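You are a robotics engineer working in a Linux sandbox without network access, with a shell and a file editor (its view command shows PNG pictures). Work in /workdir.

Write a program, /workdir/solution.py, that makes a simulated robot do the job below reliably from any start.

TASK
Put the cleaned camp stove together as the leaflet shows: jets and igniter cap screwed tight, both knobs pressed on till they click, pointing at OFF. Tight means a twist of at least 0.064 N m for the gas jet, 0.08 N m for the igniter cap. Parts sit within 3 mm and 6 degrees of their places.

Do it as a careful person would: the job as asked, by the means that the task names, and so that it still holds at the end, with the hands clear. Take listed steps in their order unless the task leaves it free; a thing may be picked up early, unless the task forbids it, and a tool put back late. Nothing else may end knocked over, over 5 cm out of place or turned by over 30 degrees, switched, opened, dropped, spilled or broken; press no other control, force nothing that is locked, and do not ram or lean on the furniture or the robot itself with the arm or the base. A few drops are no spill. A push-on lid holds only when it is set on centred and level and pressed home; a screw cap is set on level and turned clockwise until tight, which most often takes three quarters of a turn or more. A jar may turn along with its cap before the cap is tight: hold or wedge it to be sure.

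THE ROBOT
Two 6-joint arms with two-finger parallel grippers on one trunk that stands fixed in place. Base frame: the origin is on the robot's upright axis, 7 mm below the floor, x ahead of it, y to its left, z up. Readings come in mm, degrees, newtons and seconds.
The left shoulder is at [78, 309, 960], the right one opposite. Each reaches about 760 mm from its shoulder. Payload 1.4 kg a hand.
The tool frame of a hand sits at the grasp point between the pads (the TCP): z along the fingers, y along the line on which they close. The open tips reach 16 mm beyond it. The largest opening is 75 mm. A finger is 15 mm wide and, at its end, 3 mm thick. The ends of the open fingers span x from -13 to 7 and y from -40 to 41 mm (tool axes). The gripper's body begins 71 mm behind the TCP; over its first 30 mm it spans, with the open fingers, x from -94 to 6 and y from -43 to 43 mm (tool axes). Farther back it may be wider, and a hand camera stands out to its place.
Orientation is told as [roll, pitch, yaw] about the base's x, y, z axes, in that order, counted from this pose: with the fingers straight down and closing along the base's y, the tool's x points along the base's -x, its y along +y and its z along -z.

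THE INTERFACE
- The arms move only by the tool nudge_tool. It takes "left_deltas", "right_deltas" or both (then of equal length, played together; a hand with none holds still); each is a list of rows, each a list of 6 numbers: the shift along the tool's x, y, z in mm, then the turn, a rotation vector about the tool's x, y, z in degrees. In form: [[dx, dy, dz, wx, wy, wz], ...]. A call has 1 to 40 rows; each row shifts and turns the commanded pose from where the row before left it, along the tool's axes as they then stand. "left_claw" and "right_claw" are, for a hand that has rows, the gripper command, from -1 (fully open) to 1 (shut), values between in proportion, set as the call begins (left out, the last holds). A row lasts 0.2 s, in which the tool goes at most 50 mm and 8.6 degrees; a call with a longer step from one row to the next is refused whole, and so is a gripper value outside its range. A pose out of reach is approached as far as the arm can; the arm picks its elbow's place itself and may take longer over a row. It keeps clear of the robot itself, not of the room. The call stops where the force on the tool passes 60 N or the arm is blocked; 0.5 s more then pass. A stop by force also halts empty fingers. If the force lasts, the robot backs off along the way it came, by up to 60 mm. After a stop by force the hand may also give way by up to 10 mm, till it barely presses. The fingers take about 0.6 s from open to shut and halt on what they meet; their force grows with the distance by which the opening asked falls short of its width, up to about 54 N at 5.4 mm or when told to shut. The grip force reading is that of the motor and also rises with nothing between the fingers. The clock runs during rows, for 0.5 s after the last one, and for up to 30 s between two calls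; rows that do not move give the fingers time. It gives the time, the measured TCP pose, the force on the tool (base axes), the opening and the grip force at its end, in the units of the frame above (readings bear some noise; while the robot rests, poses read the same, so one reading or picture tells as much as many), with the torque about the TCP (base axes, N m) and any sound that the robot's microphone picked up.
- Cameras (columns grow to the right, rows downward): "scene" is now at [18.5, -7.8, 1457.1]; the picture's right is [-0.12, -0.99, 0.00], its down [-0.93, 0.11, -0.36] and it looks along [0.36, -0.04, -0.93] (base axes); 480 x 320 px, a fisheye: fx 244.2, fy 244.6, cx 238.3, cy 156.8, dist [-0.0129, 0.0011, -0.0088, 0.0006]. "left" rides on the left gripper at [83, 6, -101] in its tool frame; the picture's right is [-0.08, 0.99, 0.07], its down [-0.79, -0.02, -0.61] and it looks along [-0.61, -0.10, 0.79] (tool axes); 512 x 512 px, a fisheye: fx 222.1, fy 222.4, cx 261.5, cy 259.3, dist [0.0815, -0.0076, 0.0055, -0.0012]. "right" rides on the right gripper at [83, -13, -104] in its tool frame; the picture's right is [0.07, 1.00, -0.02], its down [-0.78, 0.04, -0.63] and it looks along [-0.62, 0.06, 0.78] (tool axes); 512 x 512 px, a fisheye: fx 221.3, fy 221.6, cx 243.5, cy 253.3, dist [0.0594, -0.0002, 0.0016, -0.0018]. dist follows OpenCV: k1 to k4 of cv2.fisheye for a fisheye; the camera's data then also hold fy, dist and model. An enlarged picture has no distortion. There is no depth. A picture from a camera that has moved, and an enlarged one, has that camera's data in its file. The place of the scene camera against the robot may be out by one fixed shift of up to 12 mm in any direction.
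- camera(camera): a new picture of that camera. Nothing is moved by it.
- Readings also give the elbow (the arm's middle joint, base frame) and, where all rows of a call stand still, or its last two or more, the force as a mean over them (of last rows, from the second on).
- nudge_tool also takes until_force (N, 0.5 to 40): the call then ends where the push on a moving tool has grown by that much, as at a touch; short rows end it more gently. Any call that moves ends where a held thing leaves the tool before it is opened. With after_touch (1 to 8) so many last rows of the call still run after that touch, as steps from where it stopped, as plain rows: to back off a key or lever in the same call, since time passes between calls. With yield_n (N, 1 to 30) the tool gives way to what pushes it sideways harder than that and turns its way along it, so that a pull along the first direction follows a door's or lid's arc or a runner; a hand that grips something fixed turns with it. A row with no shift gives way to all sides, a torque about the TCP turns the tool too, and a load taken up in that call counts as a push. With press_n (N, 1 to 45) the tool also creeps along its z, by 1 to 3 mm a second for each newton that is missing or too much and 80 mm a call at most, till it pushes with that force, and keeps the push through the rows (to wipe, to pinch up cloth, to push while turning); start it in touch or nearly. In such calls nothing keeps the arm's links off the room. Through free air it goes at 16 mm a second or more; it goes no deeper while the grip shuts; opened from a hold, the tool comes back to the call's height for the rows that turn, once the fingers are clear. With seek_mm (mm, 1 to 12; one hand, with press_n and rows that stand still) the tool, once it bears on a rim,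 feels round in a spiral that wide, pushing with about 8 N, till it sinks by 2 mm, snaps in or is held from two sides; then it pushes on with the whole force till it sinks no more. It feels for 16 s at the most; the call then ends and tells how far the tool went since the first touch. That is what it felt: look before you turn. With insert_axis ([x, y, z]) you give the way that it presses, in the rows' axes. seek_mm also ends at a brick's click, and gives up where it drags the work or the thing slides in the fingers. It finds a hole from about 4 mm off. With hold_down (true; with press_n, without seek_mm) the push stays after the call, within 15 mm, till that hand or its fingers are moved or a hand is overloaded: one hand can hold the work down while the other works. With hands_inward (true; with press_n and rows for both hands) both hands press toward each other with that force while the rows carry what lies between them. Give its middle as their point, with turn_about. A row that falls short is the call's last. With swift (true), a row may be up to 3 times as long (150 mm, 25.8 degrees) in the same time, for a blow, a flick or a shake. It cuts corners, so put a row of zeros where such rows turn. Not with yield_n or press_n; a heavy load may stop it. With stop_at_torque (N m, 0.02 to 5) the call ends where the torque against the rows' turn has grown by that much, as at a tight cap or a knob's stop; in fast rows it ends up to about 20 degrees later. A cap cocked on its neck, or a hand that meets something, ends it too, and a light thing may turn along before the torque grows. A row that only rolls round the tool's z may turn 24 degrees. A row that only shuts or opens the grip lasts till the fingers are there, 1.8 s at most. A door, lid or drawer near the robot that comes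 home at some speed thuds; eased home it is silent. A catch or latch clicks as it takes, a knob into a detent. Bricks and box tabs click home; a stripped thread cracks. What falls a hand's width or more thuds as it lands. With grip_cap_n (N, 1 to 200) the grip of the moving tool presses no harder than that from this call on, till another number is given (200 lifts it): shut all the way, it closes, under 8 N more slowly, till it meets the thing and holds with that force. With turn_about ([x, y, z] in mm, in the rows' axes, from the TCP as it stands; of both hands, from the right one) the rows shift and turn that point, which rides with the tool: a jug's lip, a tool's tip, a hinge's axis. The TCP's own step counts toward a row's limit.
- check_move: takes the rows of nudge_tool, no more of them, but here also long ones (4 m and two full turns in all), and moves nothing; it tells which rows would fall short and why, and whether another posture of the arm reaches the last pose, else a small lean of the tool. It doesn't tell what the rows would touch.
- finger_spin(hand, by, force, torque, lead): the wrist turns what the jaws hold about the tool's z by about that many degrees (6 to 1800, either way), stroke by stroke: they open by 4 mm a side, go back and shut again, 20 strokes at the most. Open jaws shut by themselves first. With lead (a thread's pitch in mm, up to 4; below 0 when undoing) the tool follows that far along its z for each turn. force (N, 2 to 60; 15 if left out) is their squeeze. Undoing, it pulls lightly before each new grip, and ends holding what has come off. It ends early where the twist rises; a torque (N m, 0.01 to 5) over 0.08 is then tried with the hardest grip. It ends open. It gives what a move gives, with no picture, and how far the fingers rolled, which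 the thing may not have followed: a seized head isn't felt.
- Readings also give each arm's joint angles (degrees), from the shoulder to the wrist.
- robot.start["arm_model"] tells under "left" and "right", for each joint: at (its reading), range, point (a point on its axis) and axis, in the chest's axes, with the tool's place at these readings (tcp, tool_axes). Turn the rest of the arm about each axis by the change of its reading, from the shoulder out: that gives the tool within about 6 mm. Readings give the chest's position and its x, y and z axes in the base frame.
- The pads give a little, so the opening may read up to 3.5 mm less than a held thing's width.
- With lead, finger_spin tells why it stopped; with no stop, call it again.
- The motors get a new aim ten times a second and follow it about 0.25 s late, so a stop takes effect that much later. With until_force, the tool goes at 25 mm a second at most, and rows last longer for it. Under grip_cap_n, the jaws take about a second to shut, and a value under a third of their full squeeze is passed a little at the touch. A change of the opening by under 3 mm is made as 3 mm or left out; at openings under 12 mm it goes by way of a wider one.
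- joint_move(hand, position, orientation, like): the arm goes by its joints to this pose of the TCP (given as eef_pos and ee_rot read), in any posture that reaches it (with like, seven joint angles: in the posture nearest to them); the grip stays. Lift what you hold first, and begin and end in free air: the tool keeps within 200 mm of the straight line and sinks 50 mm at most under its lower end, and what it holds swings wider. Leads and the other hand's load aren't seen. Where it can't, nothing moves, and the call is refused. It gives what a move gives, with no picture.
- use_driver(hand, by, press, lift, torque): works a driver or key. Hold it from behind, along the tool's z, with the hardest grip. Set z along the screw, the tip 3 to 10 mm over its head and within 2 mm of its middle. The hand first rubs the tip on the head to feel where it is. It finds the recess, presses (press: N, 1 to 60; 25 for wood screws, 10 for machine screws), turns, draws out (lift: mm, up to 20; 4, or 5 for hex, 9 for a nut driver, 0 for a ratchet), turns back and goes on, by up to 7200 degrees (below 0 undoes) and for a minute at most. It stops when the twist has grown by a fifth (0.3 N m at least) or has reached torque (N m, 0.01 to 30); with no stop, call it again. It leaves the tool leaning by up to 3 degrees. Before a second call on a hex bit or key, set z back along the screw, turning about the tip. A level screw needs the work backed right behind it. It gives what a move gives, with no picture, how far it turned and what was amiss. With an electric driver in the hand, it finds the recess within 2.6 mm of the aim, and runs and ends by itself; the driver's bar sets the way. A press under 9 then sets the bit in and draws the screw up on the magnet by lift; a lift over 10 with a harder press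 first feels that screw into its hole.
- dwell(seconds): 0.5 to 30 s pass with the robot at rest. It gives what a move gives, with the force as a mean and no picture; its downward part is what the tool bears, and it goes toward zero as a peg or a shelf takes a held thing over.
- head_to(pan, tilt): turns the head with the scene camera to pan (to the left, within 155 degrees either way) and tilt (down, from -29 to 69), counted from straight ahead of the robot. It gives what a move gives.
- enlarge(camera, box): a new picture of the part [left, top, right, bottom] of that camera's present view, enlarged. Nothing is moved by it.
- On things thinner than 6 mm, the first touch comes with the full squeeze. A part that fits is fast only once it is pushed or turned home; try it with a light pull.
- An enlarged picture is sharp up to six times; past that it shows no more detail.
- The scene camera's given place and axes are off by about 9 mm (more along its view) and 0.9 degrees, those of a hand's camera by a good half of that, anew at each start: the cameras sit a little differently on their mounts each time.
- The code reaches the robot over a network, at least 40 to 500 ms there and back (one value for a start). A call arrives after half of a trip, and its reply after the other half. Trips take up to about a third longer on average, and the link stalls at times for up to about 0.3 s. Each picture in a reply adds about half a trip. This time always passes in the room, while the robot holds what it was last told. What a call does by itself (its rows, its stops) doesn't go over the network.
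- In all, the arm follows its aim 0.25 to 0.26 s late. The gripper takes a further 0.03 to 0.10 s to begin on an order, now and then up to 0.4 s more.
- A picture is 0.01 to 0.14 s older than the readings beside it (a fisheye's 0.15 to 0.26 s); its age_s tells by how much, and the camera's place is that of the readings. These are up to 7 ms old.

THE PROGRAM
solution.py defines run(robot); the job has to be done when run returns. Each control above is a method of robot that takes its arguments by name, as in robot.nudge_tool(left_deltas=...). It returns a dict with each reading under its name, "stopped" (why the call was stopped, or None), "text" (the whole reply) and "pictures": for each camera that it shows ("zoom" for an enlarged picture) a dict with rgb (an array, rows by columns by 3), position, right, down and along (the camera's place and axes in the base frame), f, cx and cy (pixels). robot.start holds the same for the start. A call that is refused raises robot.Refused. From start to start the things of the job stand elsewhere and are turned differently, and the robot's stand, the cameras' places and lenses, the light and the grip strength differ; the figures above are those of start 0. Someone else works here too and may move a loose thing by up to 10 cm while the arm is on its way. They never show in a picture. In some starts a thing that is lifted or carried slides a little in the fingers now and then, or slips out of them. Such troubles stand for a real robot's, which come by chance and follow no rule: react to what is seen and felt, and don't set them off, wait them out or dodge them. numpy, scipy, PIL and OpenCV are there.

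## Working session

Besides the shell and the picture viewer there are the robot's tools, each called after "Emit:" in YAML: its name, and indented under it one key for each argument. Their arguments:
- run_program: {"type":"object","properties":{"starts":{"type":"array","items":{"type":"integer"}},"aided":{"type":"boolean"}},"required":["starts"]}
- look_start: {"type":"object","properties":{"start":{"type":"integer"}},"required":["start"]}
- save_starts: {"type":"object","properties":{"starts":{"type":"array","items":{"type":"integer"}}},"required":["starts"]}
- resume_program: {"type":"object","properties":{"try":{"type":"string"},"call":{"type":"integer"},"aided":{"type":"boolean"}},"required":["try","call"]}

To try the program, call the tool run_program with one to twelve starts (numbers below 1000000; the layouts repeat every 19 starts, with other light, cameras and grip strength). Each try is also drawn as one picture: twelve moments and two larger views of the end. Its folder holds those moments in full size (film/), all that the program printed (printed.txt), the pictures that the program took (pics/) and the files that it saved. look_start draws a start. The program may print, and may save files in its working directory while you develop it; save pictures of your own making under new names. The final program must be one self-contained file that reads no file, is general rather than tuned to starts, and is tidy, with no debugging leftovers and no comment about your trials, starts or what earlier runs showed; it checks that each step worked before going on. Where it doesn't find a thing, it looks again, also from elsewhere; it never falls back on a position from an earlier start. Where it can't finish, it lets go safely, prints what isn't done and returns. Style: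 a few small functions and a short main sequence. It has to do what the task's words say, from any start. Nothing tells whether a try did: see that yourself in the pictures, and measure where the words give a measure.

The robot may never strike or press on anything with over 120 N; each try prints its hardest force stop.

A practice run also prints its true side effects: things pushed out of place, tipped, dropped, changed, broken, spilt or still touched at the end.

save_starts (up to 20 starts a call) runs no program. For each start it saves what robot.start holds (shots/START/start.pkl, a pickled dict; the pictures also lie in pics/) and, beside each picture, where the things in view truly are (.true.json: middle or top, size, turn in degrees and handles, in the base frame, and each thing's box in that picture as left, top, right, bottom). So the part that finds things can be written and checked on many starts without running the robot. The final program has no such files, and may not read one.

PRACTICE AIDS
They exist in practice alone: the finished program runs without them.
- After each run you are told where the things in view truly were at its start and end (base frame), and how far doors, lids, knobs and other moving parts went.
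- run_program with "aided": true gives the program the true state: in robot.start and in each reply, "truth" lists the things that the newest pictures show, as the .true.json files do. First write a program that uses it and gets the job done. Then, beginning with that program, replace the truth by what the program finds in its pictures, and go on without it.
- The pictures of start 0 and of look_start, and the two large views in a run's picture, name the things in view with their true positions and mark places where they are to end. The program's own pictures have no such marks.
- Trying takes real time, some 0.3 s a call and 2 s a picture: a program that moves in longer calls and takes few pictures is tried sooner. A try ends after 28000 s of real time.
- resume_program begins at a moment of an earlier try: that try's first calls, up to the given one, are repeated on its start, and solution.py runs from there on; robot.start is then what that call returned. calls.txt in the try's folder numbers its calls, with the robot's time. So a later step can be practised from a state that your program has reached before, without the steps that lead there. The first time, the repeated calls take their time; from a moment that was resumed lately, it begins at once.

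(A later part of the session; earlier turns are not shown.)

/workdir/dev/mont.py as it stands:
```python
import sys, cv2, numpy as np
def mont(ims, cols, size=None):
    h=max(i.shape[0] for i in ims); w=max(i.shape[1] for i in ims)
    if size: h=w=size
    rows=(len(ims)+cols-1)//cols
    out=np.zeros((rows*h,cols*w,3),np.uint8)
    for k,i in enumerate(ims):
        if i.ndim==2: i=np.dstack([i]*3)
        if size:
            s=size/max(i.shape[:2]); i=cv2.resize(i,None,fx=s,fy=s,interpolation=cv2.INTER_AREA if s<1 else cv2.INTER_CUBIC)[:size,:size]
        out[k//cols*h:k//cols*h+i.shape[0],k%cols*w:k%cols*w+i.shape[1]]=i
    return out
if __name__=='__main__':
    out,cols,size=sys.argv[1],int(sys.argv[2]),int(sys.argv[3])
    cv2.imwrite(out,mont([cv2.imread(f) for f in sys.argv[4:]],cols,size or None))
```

```bash
cd /workdir; ls runs/005_start19/pics; python3 dev/mont.py /tmp/m.png 3 560 $(ls runs/005_start19/pics/0[5-9]*.png)
```

```text
000_left.json
000_left.png
000_right.json
000_right.png
000_scene.json
000_scene.png
066_left.json
066_left.png
069_left.json
069_left.png
070_zoom.json
070_zoom.png
```

View /tmp/m.png

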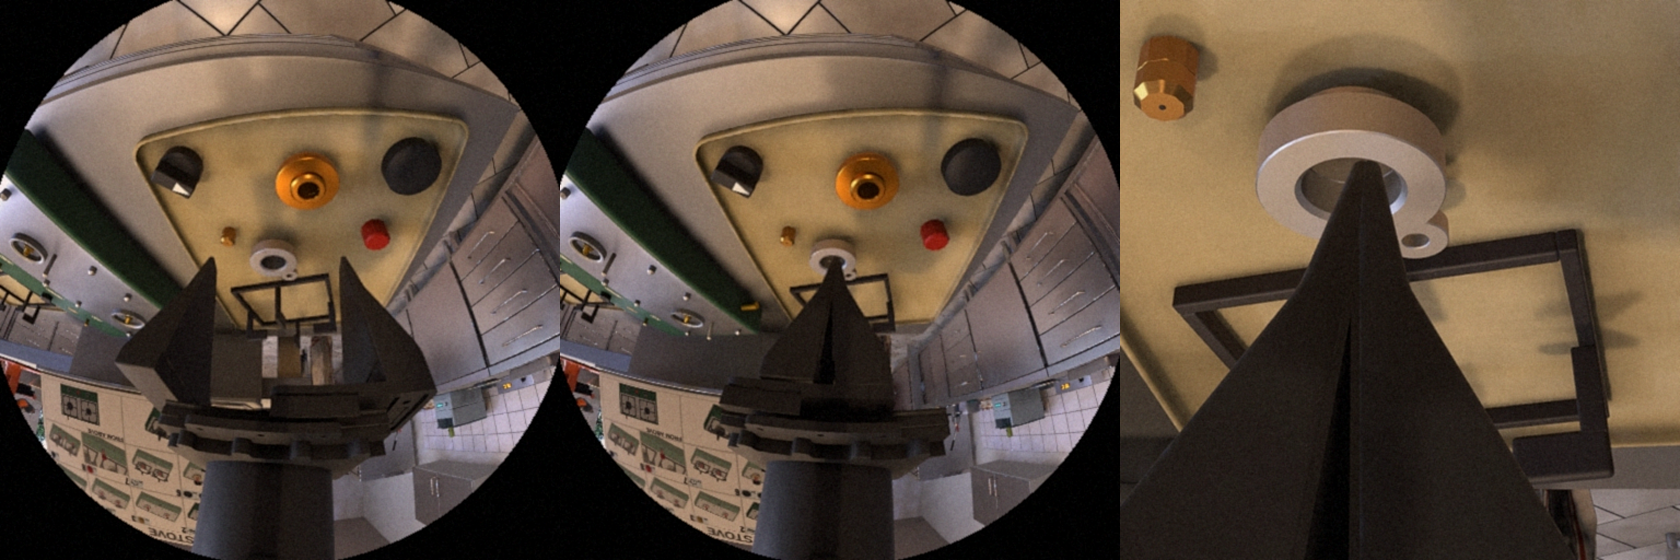

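```bash
cd /workdir; cat > dev/lib0.py <<'E'
import numpy as np, cv2, pickle, time, json, glob
from scipy.spatial.transform import Rotation as Rot
from scipy.optimize import least_squares
np.set_printoptions(precision=2,suppress=True,linewidth=180)
DOWN=np.diag([-1.,1,-1])
def rv(v): return Rot.from_rotvec(np.asarray(v,float),degrees=True).as_matrix()
def vr(R): return Rot.from_matrix(R).as_rotvec(degrees=True)
def T(R=np.eye(3),p=(0,0,0)):
    M=np.eye(4); M[:3,:3]=R; M[:3,3]=p; return M
def inv(M): return T(M[:3,:3].T,-M[:3,:3].T@M[:3,3])
def ap(M,p): return np.asarray(p,float)@M[:3,:3].T+M[:3,3]
def tw(x): return T(rv(x[3:6]),x[:3])
def wt(M): return np.r_[M[:3,3],vr(M[:3,:3])]
def rpy(a): return Rot.from_euler('xyz',a,degrees=True).as_matrix()@DOWN
def to_rpy(R): return Rot.from_matrix(R@DOWN).as_euler('xyz',degrees=True)
def hand_pose(p,yaw,lean,roll=0): return T(rpy([roll,-lean,yaw]),p)
def read_pose(r,h): return T(rpy(r[h+'_ee_rot']),r[h+'_eef_pos'])
J=[0,1,3,4,5,6]
class Kin:
    def __init__(s,start,h):
        m=start['arm_model'][h]
        C=T(np.array(start['chest axes']).T,start['chest position'])
        s.at=np.array(m['at'])[J]; s.range=np.array(m['range'])[J]
        s.pt=ap(C,np.array(m['point'])[J]); s.ax=np.array(m['axis'])[J]@C[:3,:3].T
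        s.ax/=np.linalg.norm(s.ax,axis=1)[:,None]
        s.M=C@T(Rot.from_matrix(np.array(m['tool_axes']).T).as_matrix(),m['tcp'])
    def chain(s,q):
        M=np.eye(4); pts=[];axs=[]
        for a,p,d in zip(s.ax,s.pt,np.asarray(q)-s.at):
            pts.append(ap(M,p)); axs.append(M[:3,:3]@a)
            R=cv2.Rodrigues(a*np.radians(d))[0]; M=M@T(R,p-R@p)
        return M@s.M,np.array(pts),np.array(axs)
    def fk(s,q): return s.chain(q)[0]
    def ik(s,G,q0=None,margin=0):
        q=np.array([0,40,80,50,90,0.]) if q0 is None else np.array(q0,float)
        lo=s.range[:,0]+margin; hi=s.range[:,1]-margin; lo[2]=max(lo[2],14+margin)
        for i in range(60):
            M,pts,axs=s.chain(q)
            e=np.r_[G[:3,3]-M[:3,3],200*cv2.Rodrigues(G[:3,:3]@M[:3,:3].T)[0].ravel()]
            if np.abs(e).max()<0.01: break
            Jm=np.c_[np.cross(axs,M[:3,3]-pts),200*axs].T
            dq=np.degrees(np.linalg.solve(Jm.T@Jm+30*np.eye(6),Jm.T@e))
            q=np.clip(q+dq*min(1,20/np.abs(dq).max()),lo,hi)
        return q,np.linalg.norm(e)
class Cam:
    def __init__(s,d):
        s.d=d; s.rgb=d.get('rgb'); s.f=d['f']; s.fy=d.get('fy',d['f']); s.c=np.array([d['cx'],d['cy']])
        s.dist=np.array(d['dist']) if d.get('model')=='fisheye' else None
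        s.T=T(Rot.from_matrix(np.array([d['right'],d['down'],d['along']]).T).as_matrix(),d['position'])
    def projc(s,P):
        P=np.asarray(P,float)
        if s.dist is None: return P[...,:2]/P[...,2:]*[s.f,s.fy]+s.c
        r=np.maximum(np.hypot(P[...,0],P[...,1]),1e-9); th=np.arctan2(r,P[...,2]); k=s.dist; t2=th*th
        return P[...,:2]*(th*(1+t2*(k[0]+t2*(k[1]+t2*(k[2]+t2*k[3]))))/r)[...,None]*[s.f,s.fy]+s.c
    def proj(s,P,Tc=None): return s.projc(ap(inv(s.T if Tc is None else Tc),P))
    def rayc(s,uv):
        x=(np.asarray(uv,float)-s.c)/[s.f,s.fy]
        if s.dist is None:
            d=np.concatenate([x,np.ones(x.shape[:-1]+(1,))],-1); return d/np.linalg.norm(d,axis=-1,keepdims=True)
        r=np.maximum(np.linalg.norm(x,axis=-1),1e-9); th=r.copy(); k=s.dist
        for i in range(20):
            t2=th*th; th=r/(1+t2*(k[0]+t2*(k[1]+t2*(k[2]+t2*k[3]))))
        return np.concatenate([x*(np.sin(th)/r)[...,None],np.cos(th)[...,None]],-1)
    def hit(s,uv,z,Tc=None):
        Tc=s.T if Tc is None else Tc
        d=s.rayc(uv)@Tc[:3,:3].T
        return Tc[:3,3]+d*((z-Tc[2,3])/d[...,2])[...,None]
class Dev:
    def __init__(s,robot):
        s.robot=robot; s.r=robot.start; s.log=[]; s.n=0
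        s.kin={h:Kin(robot.start,h) for h in('left','right')}
        s.cmd={h:read_pose(robot.start,h) for h in('left','right')}
        s.truth={}
    def q(s,h): return np.array(s.r[h+'_joint angles'])[J]
    def pose(s,h): return read_pose(s.r,h)
    def rows(s,h,goals,step=45,turn=8):
        rows=[]; C=s.cmd[h]
        for G in goals:
            w=vr(C[:3,:3].T@G[:3,:3]); d=G[:3,3]-C[:3,3]
            n=max(1,int(np.ceil(max(np.linalg.norm(d)/step,np.linalg.norm(w)/turn)))); P=C
            for i in range(1,n+1):
                N=T(C[:3,:3]@rv(w*i/n),C[:3,3]+d*i/n); rows.append([float(x) for x in wt(inv(P)@N)]); P=N
            C=G
        return rows
    def move(s,h,*goals,step=45,turn=8,claw=None,wait=0,**kw):
        rows=s.rows(h,goals,step,turn)+[[0]*6]*wait
        if claw is not None: kw[h+'_claw']=float(claw)
        for i in range(0,len(rows),40):
            s.r=s.robot.nudge_tool(**{h+'_deltas':rows[i:i+40]},**kw)
        if goals: s.cmd[h]=goals[-1]
        return s.r
    def pic(s,cam,box=None,tag=''):
        r=s.robot.camera(camera=cam) if box is None else s.robot.enlarge(camera=cam,box=[int(round(b)) for b in box])
        d=r['pictures'][cam if box is None else 'zoom']
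        s.log.append(dict(cam=cam,box=box,tag=tag,d=d,r={k:v for k,v in s.r.items() if k not in('pictures','text')},truth=r.get('truth'),cmd=dict(s.cmd)))
        s.last=r
        return Cam(d)
    def save(s):
        pickle.dump(dict(start={k:v for k,v in s.robot.start.items()},log=s.log),open('log.pkl','wb'))
    def show(s,tag,h):
        r=s.r
        print(tag,'t',r['time_s'],np.array(r[h+'_eef_pos']),np.array(r[h+'_ee_rot']),'F',np.array(r[h+'_force']),'M',np.array(r[h+'_moment']),'op',r[h+'_opening'],r[h+'_finger_force'],r['stopped'] or '')
def load(run): return pickle.load(open(glob.glob(f'/workdir/runs/{run:03d}_*/log.pkl')[0],'rb'))
def wr(f,rgb): cv2.imwrite(f,np.ascontiguousarray(rgb[...,::-1]) if rgb.ndim==3 else rgb)
E
cat > solution.py <<'E'
import sys; sys.path.insert(0,'/workdir/dev')
from lib0 import *
def run(robot):
    D=Dev(robot)
    D.r=robot.head_to(pan=-10,tilt=56)
    c=D.pic('scene'); th=D.last['truth']; print(str(th)[:600])
    th=th['things'] if isinstance(th,dict) else th
    st=[t for t in th if t['name']=='camp stove'][0]
    u=c.proj(st['centre']); D.pic('scene',[u[0]-65,u[1]-65,u[0]+65,u[1]+65],'stove')
    sx,sy,sz=st['centre']
    rng=np.random.default_rng(0)
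    for h,sg in (('right',-1),('left',1)):
        home=D.cmd[h]; k=0
        while k<16:
            yaw=rng.uniform(-70,70)-sg*20; lean=rng.uniform(0,35); roll=rng.uniform(-15,15)
            p=np.array([sx+rng.uniform(-30,110)*np.cos(np.radians(yaw))+rng.uniform(-30,30),sy+sg*30+rng.uniform(-70,70)+60*np.sin(np.radians(yaw)),sz+rng.uniform(90,160)])
            G=hand_pose(p,yaw,lean,roll)
            q,e=D.kin[h].ik(G,margin=8)
            if e>0.5: continue
            if k==0: D.move(h,T(G[:3,:3],[p[0]-50,p[1],990]))
            D.move(h,G,wait=2); k+=1
            D.show(h,h)
            D.pic(h,tag='cal'); D.pic(h,[106,0,406,300],tag='calz')
        D.move(h,T(home[:3,:3],[400,sg*200,990]),home)
    D.save()
E
```

```text
(no output)
```

Emit:
run_program:
  starts: [11]
  aided: true

```text
start 11: the program ran to its end; ended at 122 s after 103 calls; force stops 0; side effects: none; picture: runs/006_start11/film.png
truly, at the start (base frame, mm): camp stove middle [513.0, 18.0, 781.0], turned -85.0 degrees; small burner head middle [515.0, 295.0, 759.0], turned 147.0 degrees; small flame ring middle [429.0, 293.0, 759.0], turned -103.0 degrees; small burner cap middle [409.0, 410.0, 756.0], turned 125.0 degrees; pan support middle [638.0, 349.0, 775.0], turned 90.0 degrees; large burner head middle [534.0, -304.0, 759.0], turned -47.0 degrees; large flame ring middle [426.0, -277.0, 759.0], turned 55.0 degrees; large burner cap middle [471.0, -355.0, 756.0], turned 176.0 degrees; pan support middle [658.0, -258.0, 775.0], turned 105.0 degrees; gas knob middle [450.0, 228.0, 762.0], turned -17.0 degrees; gas jet middle [496.0, -216.0, 756.0], turned 102.0 degrees; gas knob middle [440.0, -196.0, 762.0], turned -177.0 degrees; igniter cap middle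 [484.0, 408.0, 758.0], turned 4.0 degrees; beige parts tray middle [551.0, 334.0, 750.0], turned -84.0 degrees; beige parts tray middle [568.0, -287.0, 750.0], turned -84.0 degrees
truly, at the end (base frame, mm): camp stove middle [513.0, 18.0, 781.0], turned -85.0 degrees; small burner head middle [515.0, 295.0, 759.0], turned 147.0 degrees; small flame ring middle [429.0, 293.0, 759.0], turned -103.0 degrees; small burner cap middle [409.0, 410.0, 756.0], turned 125.0 degrees; pan support middle [638.0, 349.0, 775.0], turned 90.0 degrees; large burner head middle [534.0, -304.0, 759.0], turned -47.0 degrees; large flame ring middle [426.0, -277.0, 759.0], turned 55.0 degrees; large burner cap middle [471.0, -355.0, 756.0], turned 176.0 degrees; pan support middle [658.0, -258.0, 775.0], turned 105.0 degrees; gas jet middle [521.0, 221.0, 756.0], turned 74.0 degrees; gas knob middle [450.0, 228.0, 762.0], turned -17.0 degrees; gas jet middle [496.0, -216.0, 756.0], turned 102.0 degrees; gas knob middle [440.0, -196.0, 762.0], turned -177.0 degrees; igniter cap middle [484.0, 408.0, 758.0], turned 4.0 degrees; beige parts tray middle [551.0, 334.0, 750.0], turned -84.0 degrees; beige parts tray middle [568.0, -287.0, 750.0], turned -84.0 degrees
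 [536.2  21.5 894.5] [ -4.5 -27.5  60. ] F [3.6 2.3 0.7] M [0.   0.06 0.  ] op 75.0 0.1 
right t 35.2 [502.1  36.4 904.4] [-12.4 -20.7  58. ] F [3.6 2.6 1. ] M [0.01 0.08 0.07] op 75.0 0.1 
right t 39.1 [524.4 -60.6 923.2] [ -9.5 -32.2  -3. ] F [3.1 2.3 1.4] M [0.05 0.04 0.03] op 75.0 0.1 
right t 43.0 [524.8 -24.5 904.4] [  9.3 -32.3  46.9] F [-1.3  0.  -1.4] M [-0.02 -0.02 -0.06] op 75.0 0.0 
right t 46.4 [467.6 -32.  944.7] [13.5 -7.5  5.9] F [-3.7 -1.4 -1.5] M [ 0.02 -0.01  0.03] op 75.0 0.1 
right t 49.9 [575.3 -38.2 908.6] [  5.6 -34.  -22.8] F [ 0.2 -0.5  0.3] M [0.01 0.07 0.06] op 75.0 0.0 
right t 53.4 [530.7  72.  879.4] [ -3.3 -33.1  28.5] F [-3.8 -2.9  0.4] M [ 0.02 -0.05 -0.02] op 75.0 0.2 
right t 56.8 [549.2 -88.4 901.1] [  8.3 -22.6 -21.8] F [ 4.5  1.5 -0.2] M [-0.01  0.   -0.01] op 75.0 0.2 
left t 65.7 [511.6  83.9 911.8] [ -6.4 -14.1  25.3] F [-4.1  2.6 -1. ] M [-0.04 -0.02  0.03] op 75.0 0.0 
left t 69.2 [543.4  23.1 929.6] [  4.1 -29.2 -17.1] F [ 2.1 -1.5  1.6] M [0.01 0.09 0.01] op 75.0 0.0 
left t 72.6 [504.8  77.3 876.6] [-9.2 -8.7 25.7] F [ 4.8 -2.6  1.1] M [ 0.04  0.02 -0.03] op 75.0 0.0 
left t 75.5 [555.6 100.8 873.9] [ -5.2 -29.4  19.6] F [ 5.5 -1.8  0.2] M [-0.02  0.04 -0.03] op 75.0 0.1 
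left t 78.5 [481.4 -10.9 900. ] [ -9.1 -30.6  -1.9] F [ 3.4 -1.9  0. ] M [0.01 0.01 0.06] op 75.0 0.1 
left t 81.4 [543.5  77.6 874.6] [  5.1 -23.4   4.5] F [-5.8  2.9 -1.9] M [-0.03  0.02 -0.05] op 75.0 0.1 
left t 84.2 [569.6 111.2 916. ] [ -9.3 -25.8   3. ] F [ 3.9 -1.9  0.8] M [0.04 0.03 0.04] op 75.0 0.0 
left t 88.3 [498.4  36.  905.8] [-14.  -32.7 -51.2] F [ 7.3 -2.7  0.8] M [0.02 0.04 0.01] op 75.0 0.1 
left t 93.2 [502.6  47.6 914.8] [-13.6  -1.2  42.5] F [-4.1  1.8 -1.4] M [-0.04  0.   -0.05] op 75.0 0.1 
left t 96.2 [573.5 142.7 904.4] [ -7.1 -22.7  29.5] F [-0.3 -0.1  0.8] M [-0.02  0.04  0.  ] op 75.0 0.1 
left t 99.5 [525.1  95.7 883.1] [ -3.3 -10.2  -3.2] F [-3.   1.3 -0.8] M [ 0.   -0.05  0.  ] op 75.0 0.1 
left t 102.8 [525.1 -12.4 901.2] [ -2.4 -33.5 -30.8] F [ 1.5 -1.   0. ] M [-0.01  0.02  0.05] op 75.0 0.0 
left t 105.5 [543.2  44.2 915.8] [ 10.5 -34.  -28.7] F [ 3.2 -2.3  0.9] M [ 0.    0.04 -0.01] op 75.0 0.1 
left t 109.9 [518.8 145.2 904.4] [-4.  -1.2 48.8] F [-4.8  1.1 -1. ] M [ 0.06 -0.02  0.  ] op 75.0 0.1 
left t 113.0 [535.2 101.7 879. ] [ -1.7 -19.4  33.9] F [ 5.3 -2.2  0.3] M [0.   0.05 0.01] op 75.0 0.1 
left t 116.8 [519.3  70.7 938.8] [ -5.8 -19.8 -22.2] F [-4.3  2.2 -1.4] M [ 0.04 -0.01  0.05] op 75.0 0.1
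```

```bash
cd /workdir/dev; cat > /tmp/a.py <<'E'
import sys; sys.path.insert(0,'/workdir/dev')
from lib0 import *
from mont import mont
L=load(6)['log']
wr('/tmp/s.png',cv2.resize(L[1]['d']['rgb'],None,fx=2,fy=2,interpolation=cv2.INTER_CUBIC))
z=[l for l in L if l['tag']=='calz']
wr('/tmp/m.png',mont([l['d']['rgb'] for l in z[::6]],3))
print(z[0]['d']['f'],z[0]['d']['cx'],z[0]['d']['cy'],z[0]['d']['rgb'].shape)
E
python3 /tmp/a.py
```

```text
119.4 255.8 255.8 (512, 512, 3)
```

View /tmp/s.png

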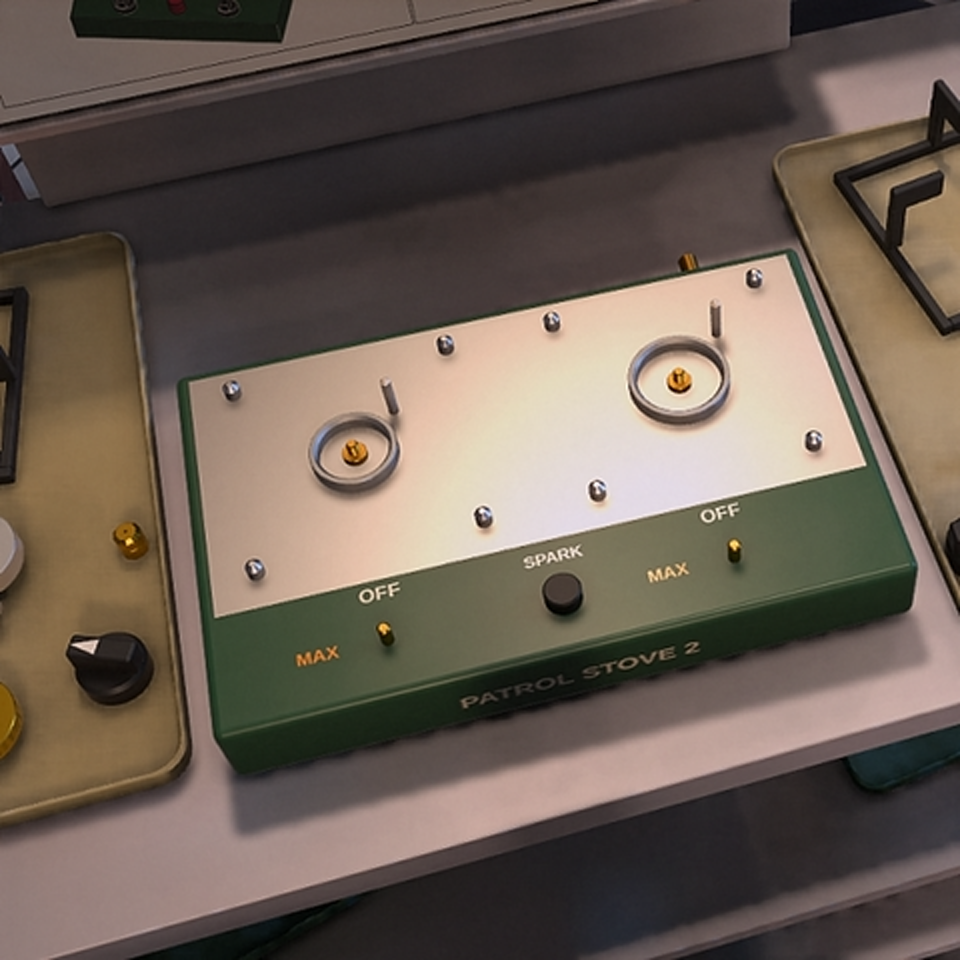

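View /tmp/m.png

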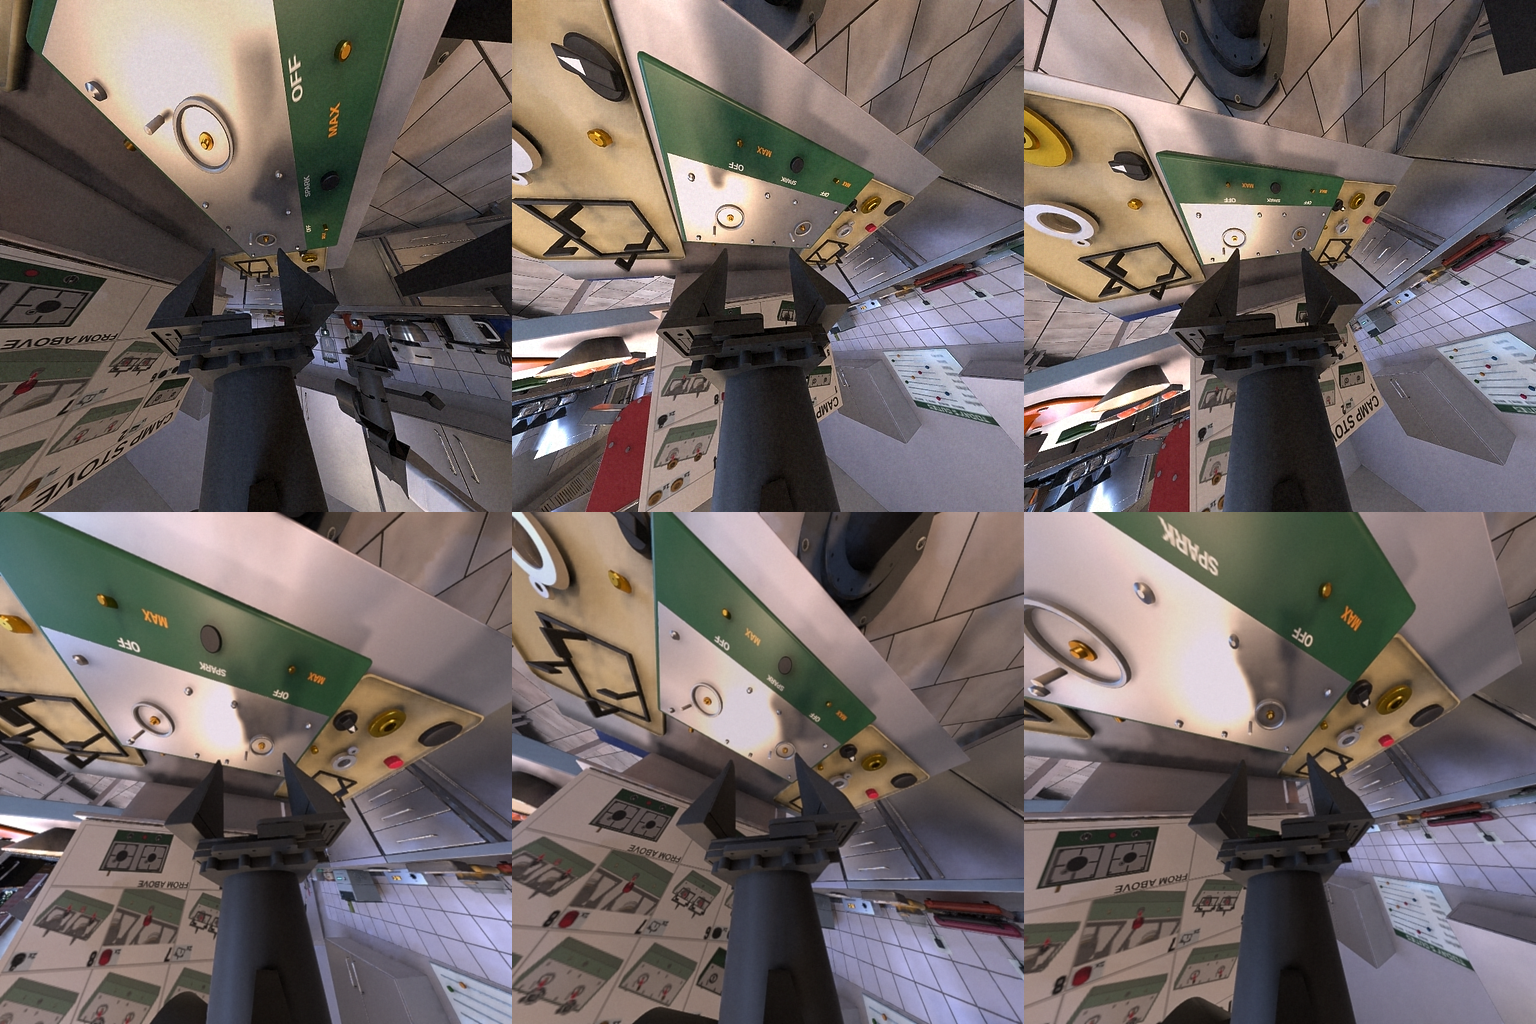

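```bash
cd /workdir/dev; cat > /tmp/a.py <<'E'
import sys; sys.path.insert(0,'/workdir/dev')
from lib0 import *
L=load(6)['log']
c=Cam(L[1]['d'])
P=dict(plBL=(188,382),plBR=(787,253),plFR=(866,465),plFL=(215,617),bodyFL=(214,738),bodyFR=(917,566),bodyBL=(177,381),bodyBR=(796,249),
 jetS=(354,453),jetL=(679,381),p1=(233,394),p2=(446,348),p3=(552,325),p4=(754,281),p5=(255,573),p6=(484,520),p7=(598,494),p8=(814,444),eS=(394,412),eL=(717,334),sh1=(387,642),sh2=(735,559),ign=(563,599),pipe=(686,258))
S=T(rv([0,0,-85]),[513,18,793])
for k,u in P.items():
    print(k,ap(inv(S),c.hit((np.array(u)-.5)/2,793)))
print(L[1]['truth'][0] if isinstance(L[1]['truth'],list) else L[1]['truth'])
E
python3 /tmp/a.py; head -c 700 /workdir/runs/006_start11/printed.txt
```

```text
plBL [-146.99   93.71    0.  ]
plBR [173.64  99.02   0.  ]
plFR [173.34 -44.75   0.  ]
plFL [-145.81  -48.67    0.  ]
bodyFL [-151.7  -110.73    0.  ]
bodyFR [ 179.36 -106.52    0.  ]
bodyBL [-152.39   95.81    0.  ]
bodyBR [179.14 100.53   0.  ]
jetS [-70.71  27.63   0.  ]
jetL [96.31 29.67  0.  ]
p1 [-125.43   80.04    0.  ]
p2 [-15.6   81.67   0.  ]
p3 [40.69 82.58  0.  ]
p4 [151.13  84.47   0.  ]
p5 [-125.36  -29.48    0.  ]
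p6 [-15.14 -27.99   0.  ]
p7 [ 41.43 -27.45   0.  ]
p8 [152.04 -25.95   0.  ]
eS [-47.77  47.64   0.  ]
eL [122.88  54.47   0.  ]
sh1 [-70.18 -82.4    0.  ]
sh2 [ 96.69 -80.52   0.  ]
ign [ 12.99 -80.93   0.  ]
pipe [119.89 109.61   0.  ]
{'name': 'camp stove', 'centre': [513.0, 18.0, 781.0], 'size': [330.0, 233.0, 76.0], 'yaw': -85.0, 'tilt': 0, 'foot_top_z': [743.0, 819.0]}
[{'name': 'camp stove', 'centre': [513.0, 18.0, 781.0], 'size': [330.0, 233.0, 76.0], 'yaw': -85.0, 'tilt': 0, 'foot_top_z': [743.0, 819.0]}, {'name': 'small burner head', 'centre': [515.0, 295.0, 759.0], 'size': [55.0, 55.0, 21.0], 'yaw': 147.0, 'tilt': 0, 'foot_top_z': [748.0, 769.0]}, {'name': 'small flame ring', 'centre': [429.0, 293.0, 759.0], 'size': [47.0, 47.0, 22.0], 'yaw': -103.0, 'tilt': 0, 'foot_top_z': [748.0, 770.0]}, {'name': 'small burner cap', 'centre': [409.0, 410.0, 756.0], 'size': [47.0, 47.0, 16.0], 'yaw': 125.0, 'tilt': 0, 'foot_top_z': [748.0, 764.0]}, {'name': 'pan supp
right t 7.5 [522.   19.5 885.8] [ -8.  -27.6  66.2] F [-0.4 -0.7  1.2] M [-0.03  0.   -0.03] op 75.
```

```bash
cd /workdir; cat > solution.py <<'E'
import sys; sys.path.insert(0,'/workdir/dev')
from lib0 import *
def run(robot):
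    D=Dev(robot)
    D.r=robot.head_to(pan=0,tilt=56)
    c=D.pic('scene'); th=D.last['truth']
    st=[t for t in th if t['name']=='camp stove'][0]
    S=T(rv([0,0,st['yaw']]),st['centre'][:2]+[st['foot_top_z'][0]+50])@T(p=[0,20,0])
    tray=st['foot_top_z'][0]+5
    def look(h,P,tag,half,yaw,lean,up,fw=25):
        G=hand_pose(np.array(P)+[fw*np.cos(np.radians(yaw)),fw*np.sin(np.radians(yaw)),up],yaw,lean)
        q,e=D.kin[h].ik(G,margin=3)
        if e>1: print('no reach',tag,e)
        D.move(h,G,wait=2)
        c=D.pic(h,tag=tag); u=c.proj(P)
        D.pic(h,[u[0]-half,u[1]-half,u[0]+half,u[1]+half],tag=tag)
    for h,sg in (('right',-1),('left',1)):
        home=D.cmd[h]
        D.move(h,hand_pose([450,sg*100,930],0,15))
        for yaw in (-30,50):
            look(h,ap(S,[-sg*83+8,8,5]),'burner',58,-sg*yaw,15,55)
        for yaw in (-50,0,70):
            look(h,ap(S,[-sg*83,-110,5]),'shaft',40,-sg*yaw,15,45)
        look(h,ap(S,[0,-95,5]),'boss',50,0,15,45,35)
        D.move(h,hand_pose([450,sg*200,900],0,15))
        for t in th:
            if t['centre'][1]*sg>150 and 'tray' not in t['name']:
                big='pan' in t['name']
                for yaw in (-25,35):
                    look(h,t['centre'],t['name'],100 if big else 45 if t['size'][0]<40 else 62,yaw*(0.5 if big else 1),30 if big else 15,110 if big else 65,-10 if big else 30)
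        D.move(h,T(home[:3,:3],[400,sg*300,990]),home)
    D.save()
E
```

```text
(no output)
```

Emit:
run_program:
  starts: [5]
  aided: true

```text
start 5: the program ran to its end; ended at 102 s after 110 calls; force stops 0; side effects: none; picture: runs/007_start5/film.png
truly, at the start (base frame, mm): camp stove middle [510.0, -77.0, 785.0], turned -92.0 degrees; small burner head middle [502.0, 211.0, 763.0], turned 7.0 degrees; small flame ring middle [414.0, 236.0, 763.0], turned 69.0 degrees; small burner cap middle [400.0, 297.0, 760.0], turned -167.0 degrees; pan support middle [603.0, 199.0, 779.0], turned 175.0 degrees; large burner head middle [499.0, -381.0, 763.0], turned 109.0 degrees; large flame ring middle [414.0, -453.0, 763.0], turned 57.0 degrees; large burner cap middle [397.0, -355.0, 760.0], turned 35.0 degrees; pan support middle [627.0, -368.0, 779.0], turned 97.0 degrees; gas jet middle [485.0, 157.0, 760.0], turned 105.0 degrees; gas knob middle [399.0, 147.0, 766.0], turned 52.0 degrees; gas knob middle [391.0, -287.0, 766.0], turned -101.0 degrees; igniter cap middle [504.0, 289.0, 762.0], turned 19.0 degrees; beige parts tray middle [528.0, -385.0, 754.0], turned -92.0 degrees; beige parts tray middle [535.0, 232.0, 754.0], turned -92.0 degrees
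truly, at the end (base frame, mm): camp stove middle [510.0, -77.0, 785.0], turned -92.0 degrees; small burner head middle [502.0, 211.0, 763.0], turned 7.0 degrees; small flame ring middle [414.0, 236.0, 763.0], turned 69.0 degrees; small burner cap middle [400.0, 297.0, 760.0], turned -167.0 degrees; pan support middle [603.0, 199.0, 779.0], turned 175.0 degrees; large burner head middle [499.0, -381.0, 763.0], turned 109.0 degrees; large flame ring middle [414.0, -453.0, 763.0], turned 57.0 degrees; large burner cap middle [397.0, -355.0, 760.0], turned 35.0 degrees; pan support middle [627.0, -368.0, 779.0], turned 97.0 degrees; gas jet middle [485.0, 157.0, 760.0], turned 105.0 degrees; gas knob middle [399.0, 147.0, 766.0], turned 52.0 degrees; gas knob middle [391.0, -287.0, 766.0], turned -101.0 degrees; igniter cap middle [504.0, 289.0, 762.0], turned 19.0 degrees; beige parts tray middle [535.0, 232.0, 754.0], turned -92.0 degrees; beige parts tray middle [528.0, -385.0, 754.0], turned -92.0 degrees
no reach burner 254.2193269090216
no reach burner 280.86084146061944
no reach boss 172.34146048555473
```

```bash
cd /workdir/dev; cat > /tmp/a.py <<'E'
import sys; sys.path.insert(0,'/workdir/dev')
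from lib0 import *
from mont import mont
L=load(7)['log']
z=[l for l in L if l['box'] is not None]
print([(i,l['cam'][0],l['tag']) for i,l in enumerate(L) if l['box'] is not None])
f=lambda l:l['d']['rgb'][::-1,::-1]
a=[l for l in z if l['tag'] in('burner','shaft','boss')]
wr('/tmp/m.png',mont([f(a[i]) for i in (0,6,5,2,3,4,8,9,10)],3))
E
python3 /tmp/a.py
```

```text
[(2, 'r', 'burner'), (4, 'r', 'burner'), (6, 'r', 'shaft'), (8, 'r', 'shaft'), (10, 'r', 'shaft'), (12, 'r', 'boss'), (14, 'r', 'large burner head'), (16, 'r', 'large burner head'), (18, 'r', 'large flame ring'), (20, 'r', 'large flame ring'), (22, 'r', 'large burner cap'), (24, 'r', 'large burner cap'), (26, 'r', 'pan support'), (28, 'r', 'pan support'), (30, 'r', 'gas knob'), (32, 'r', 'gas knob'), (34, 'l', 'burner'), (36, 'l', 'burner'), (38, 'l', 'shaft'), (40, 'l', 'shaft'), (42, 'l', 'shaft'), (44, 'l', 'boss'), (46, 'l', 'small burner head'), (48, 'l', 'small burner head'), (50, 'l', 'small flame ring'), (52, 'l', 'small flame ring'), (54, 'l', 'small burner cap'), (56, 'l', 'small burner cap'), (58, 'l', 'pan support'), (60, 'l', 'pan support'), (62, 'l', 'gas jet'), (64, 'l', 'gas jet'), (66, 'l', 'igniter cap'), (68, 'l', 'igniter cap')]
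```

View /tmp/m.png

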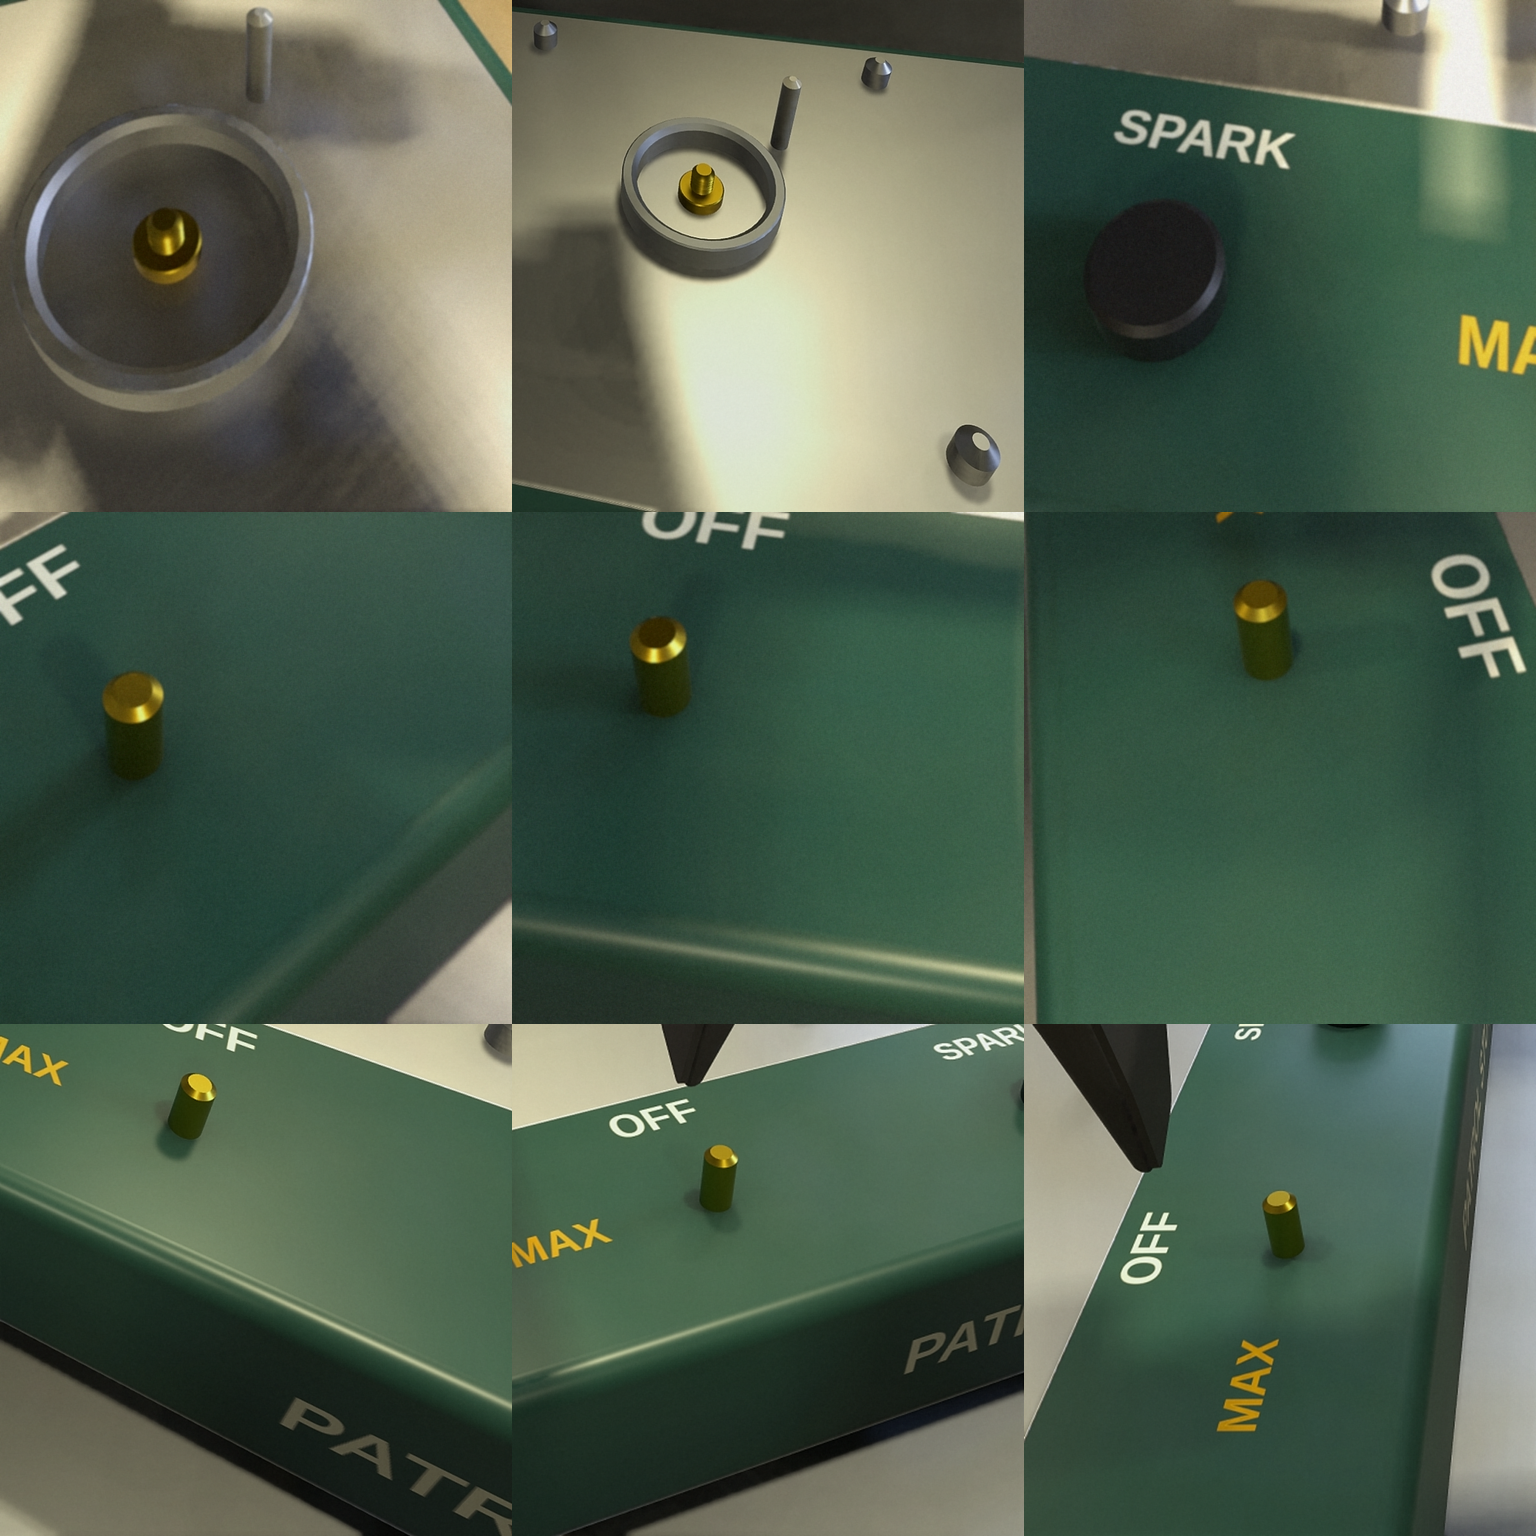

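```bash
cd /workdir/dev; cat > /tmp/a.py <<'E'
import sys; sys.path.insert(0,'/workdir/dev')
from lib0 import *
from mont import mont
L=load(7)['log']
f=lambda l:l['d']['rgb'][::-1,::-1]
wr('/tmp/m.png',mont([f(L[i]) for i in (14,46,18,50,22,54,26,58,30,32,62,66)],4,420))
E
python3 /tmp/a.py
```

```text
(no output)
```

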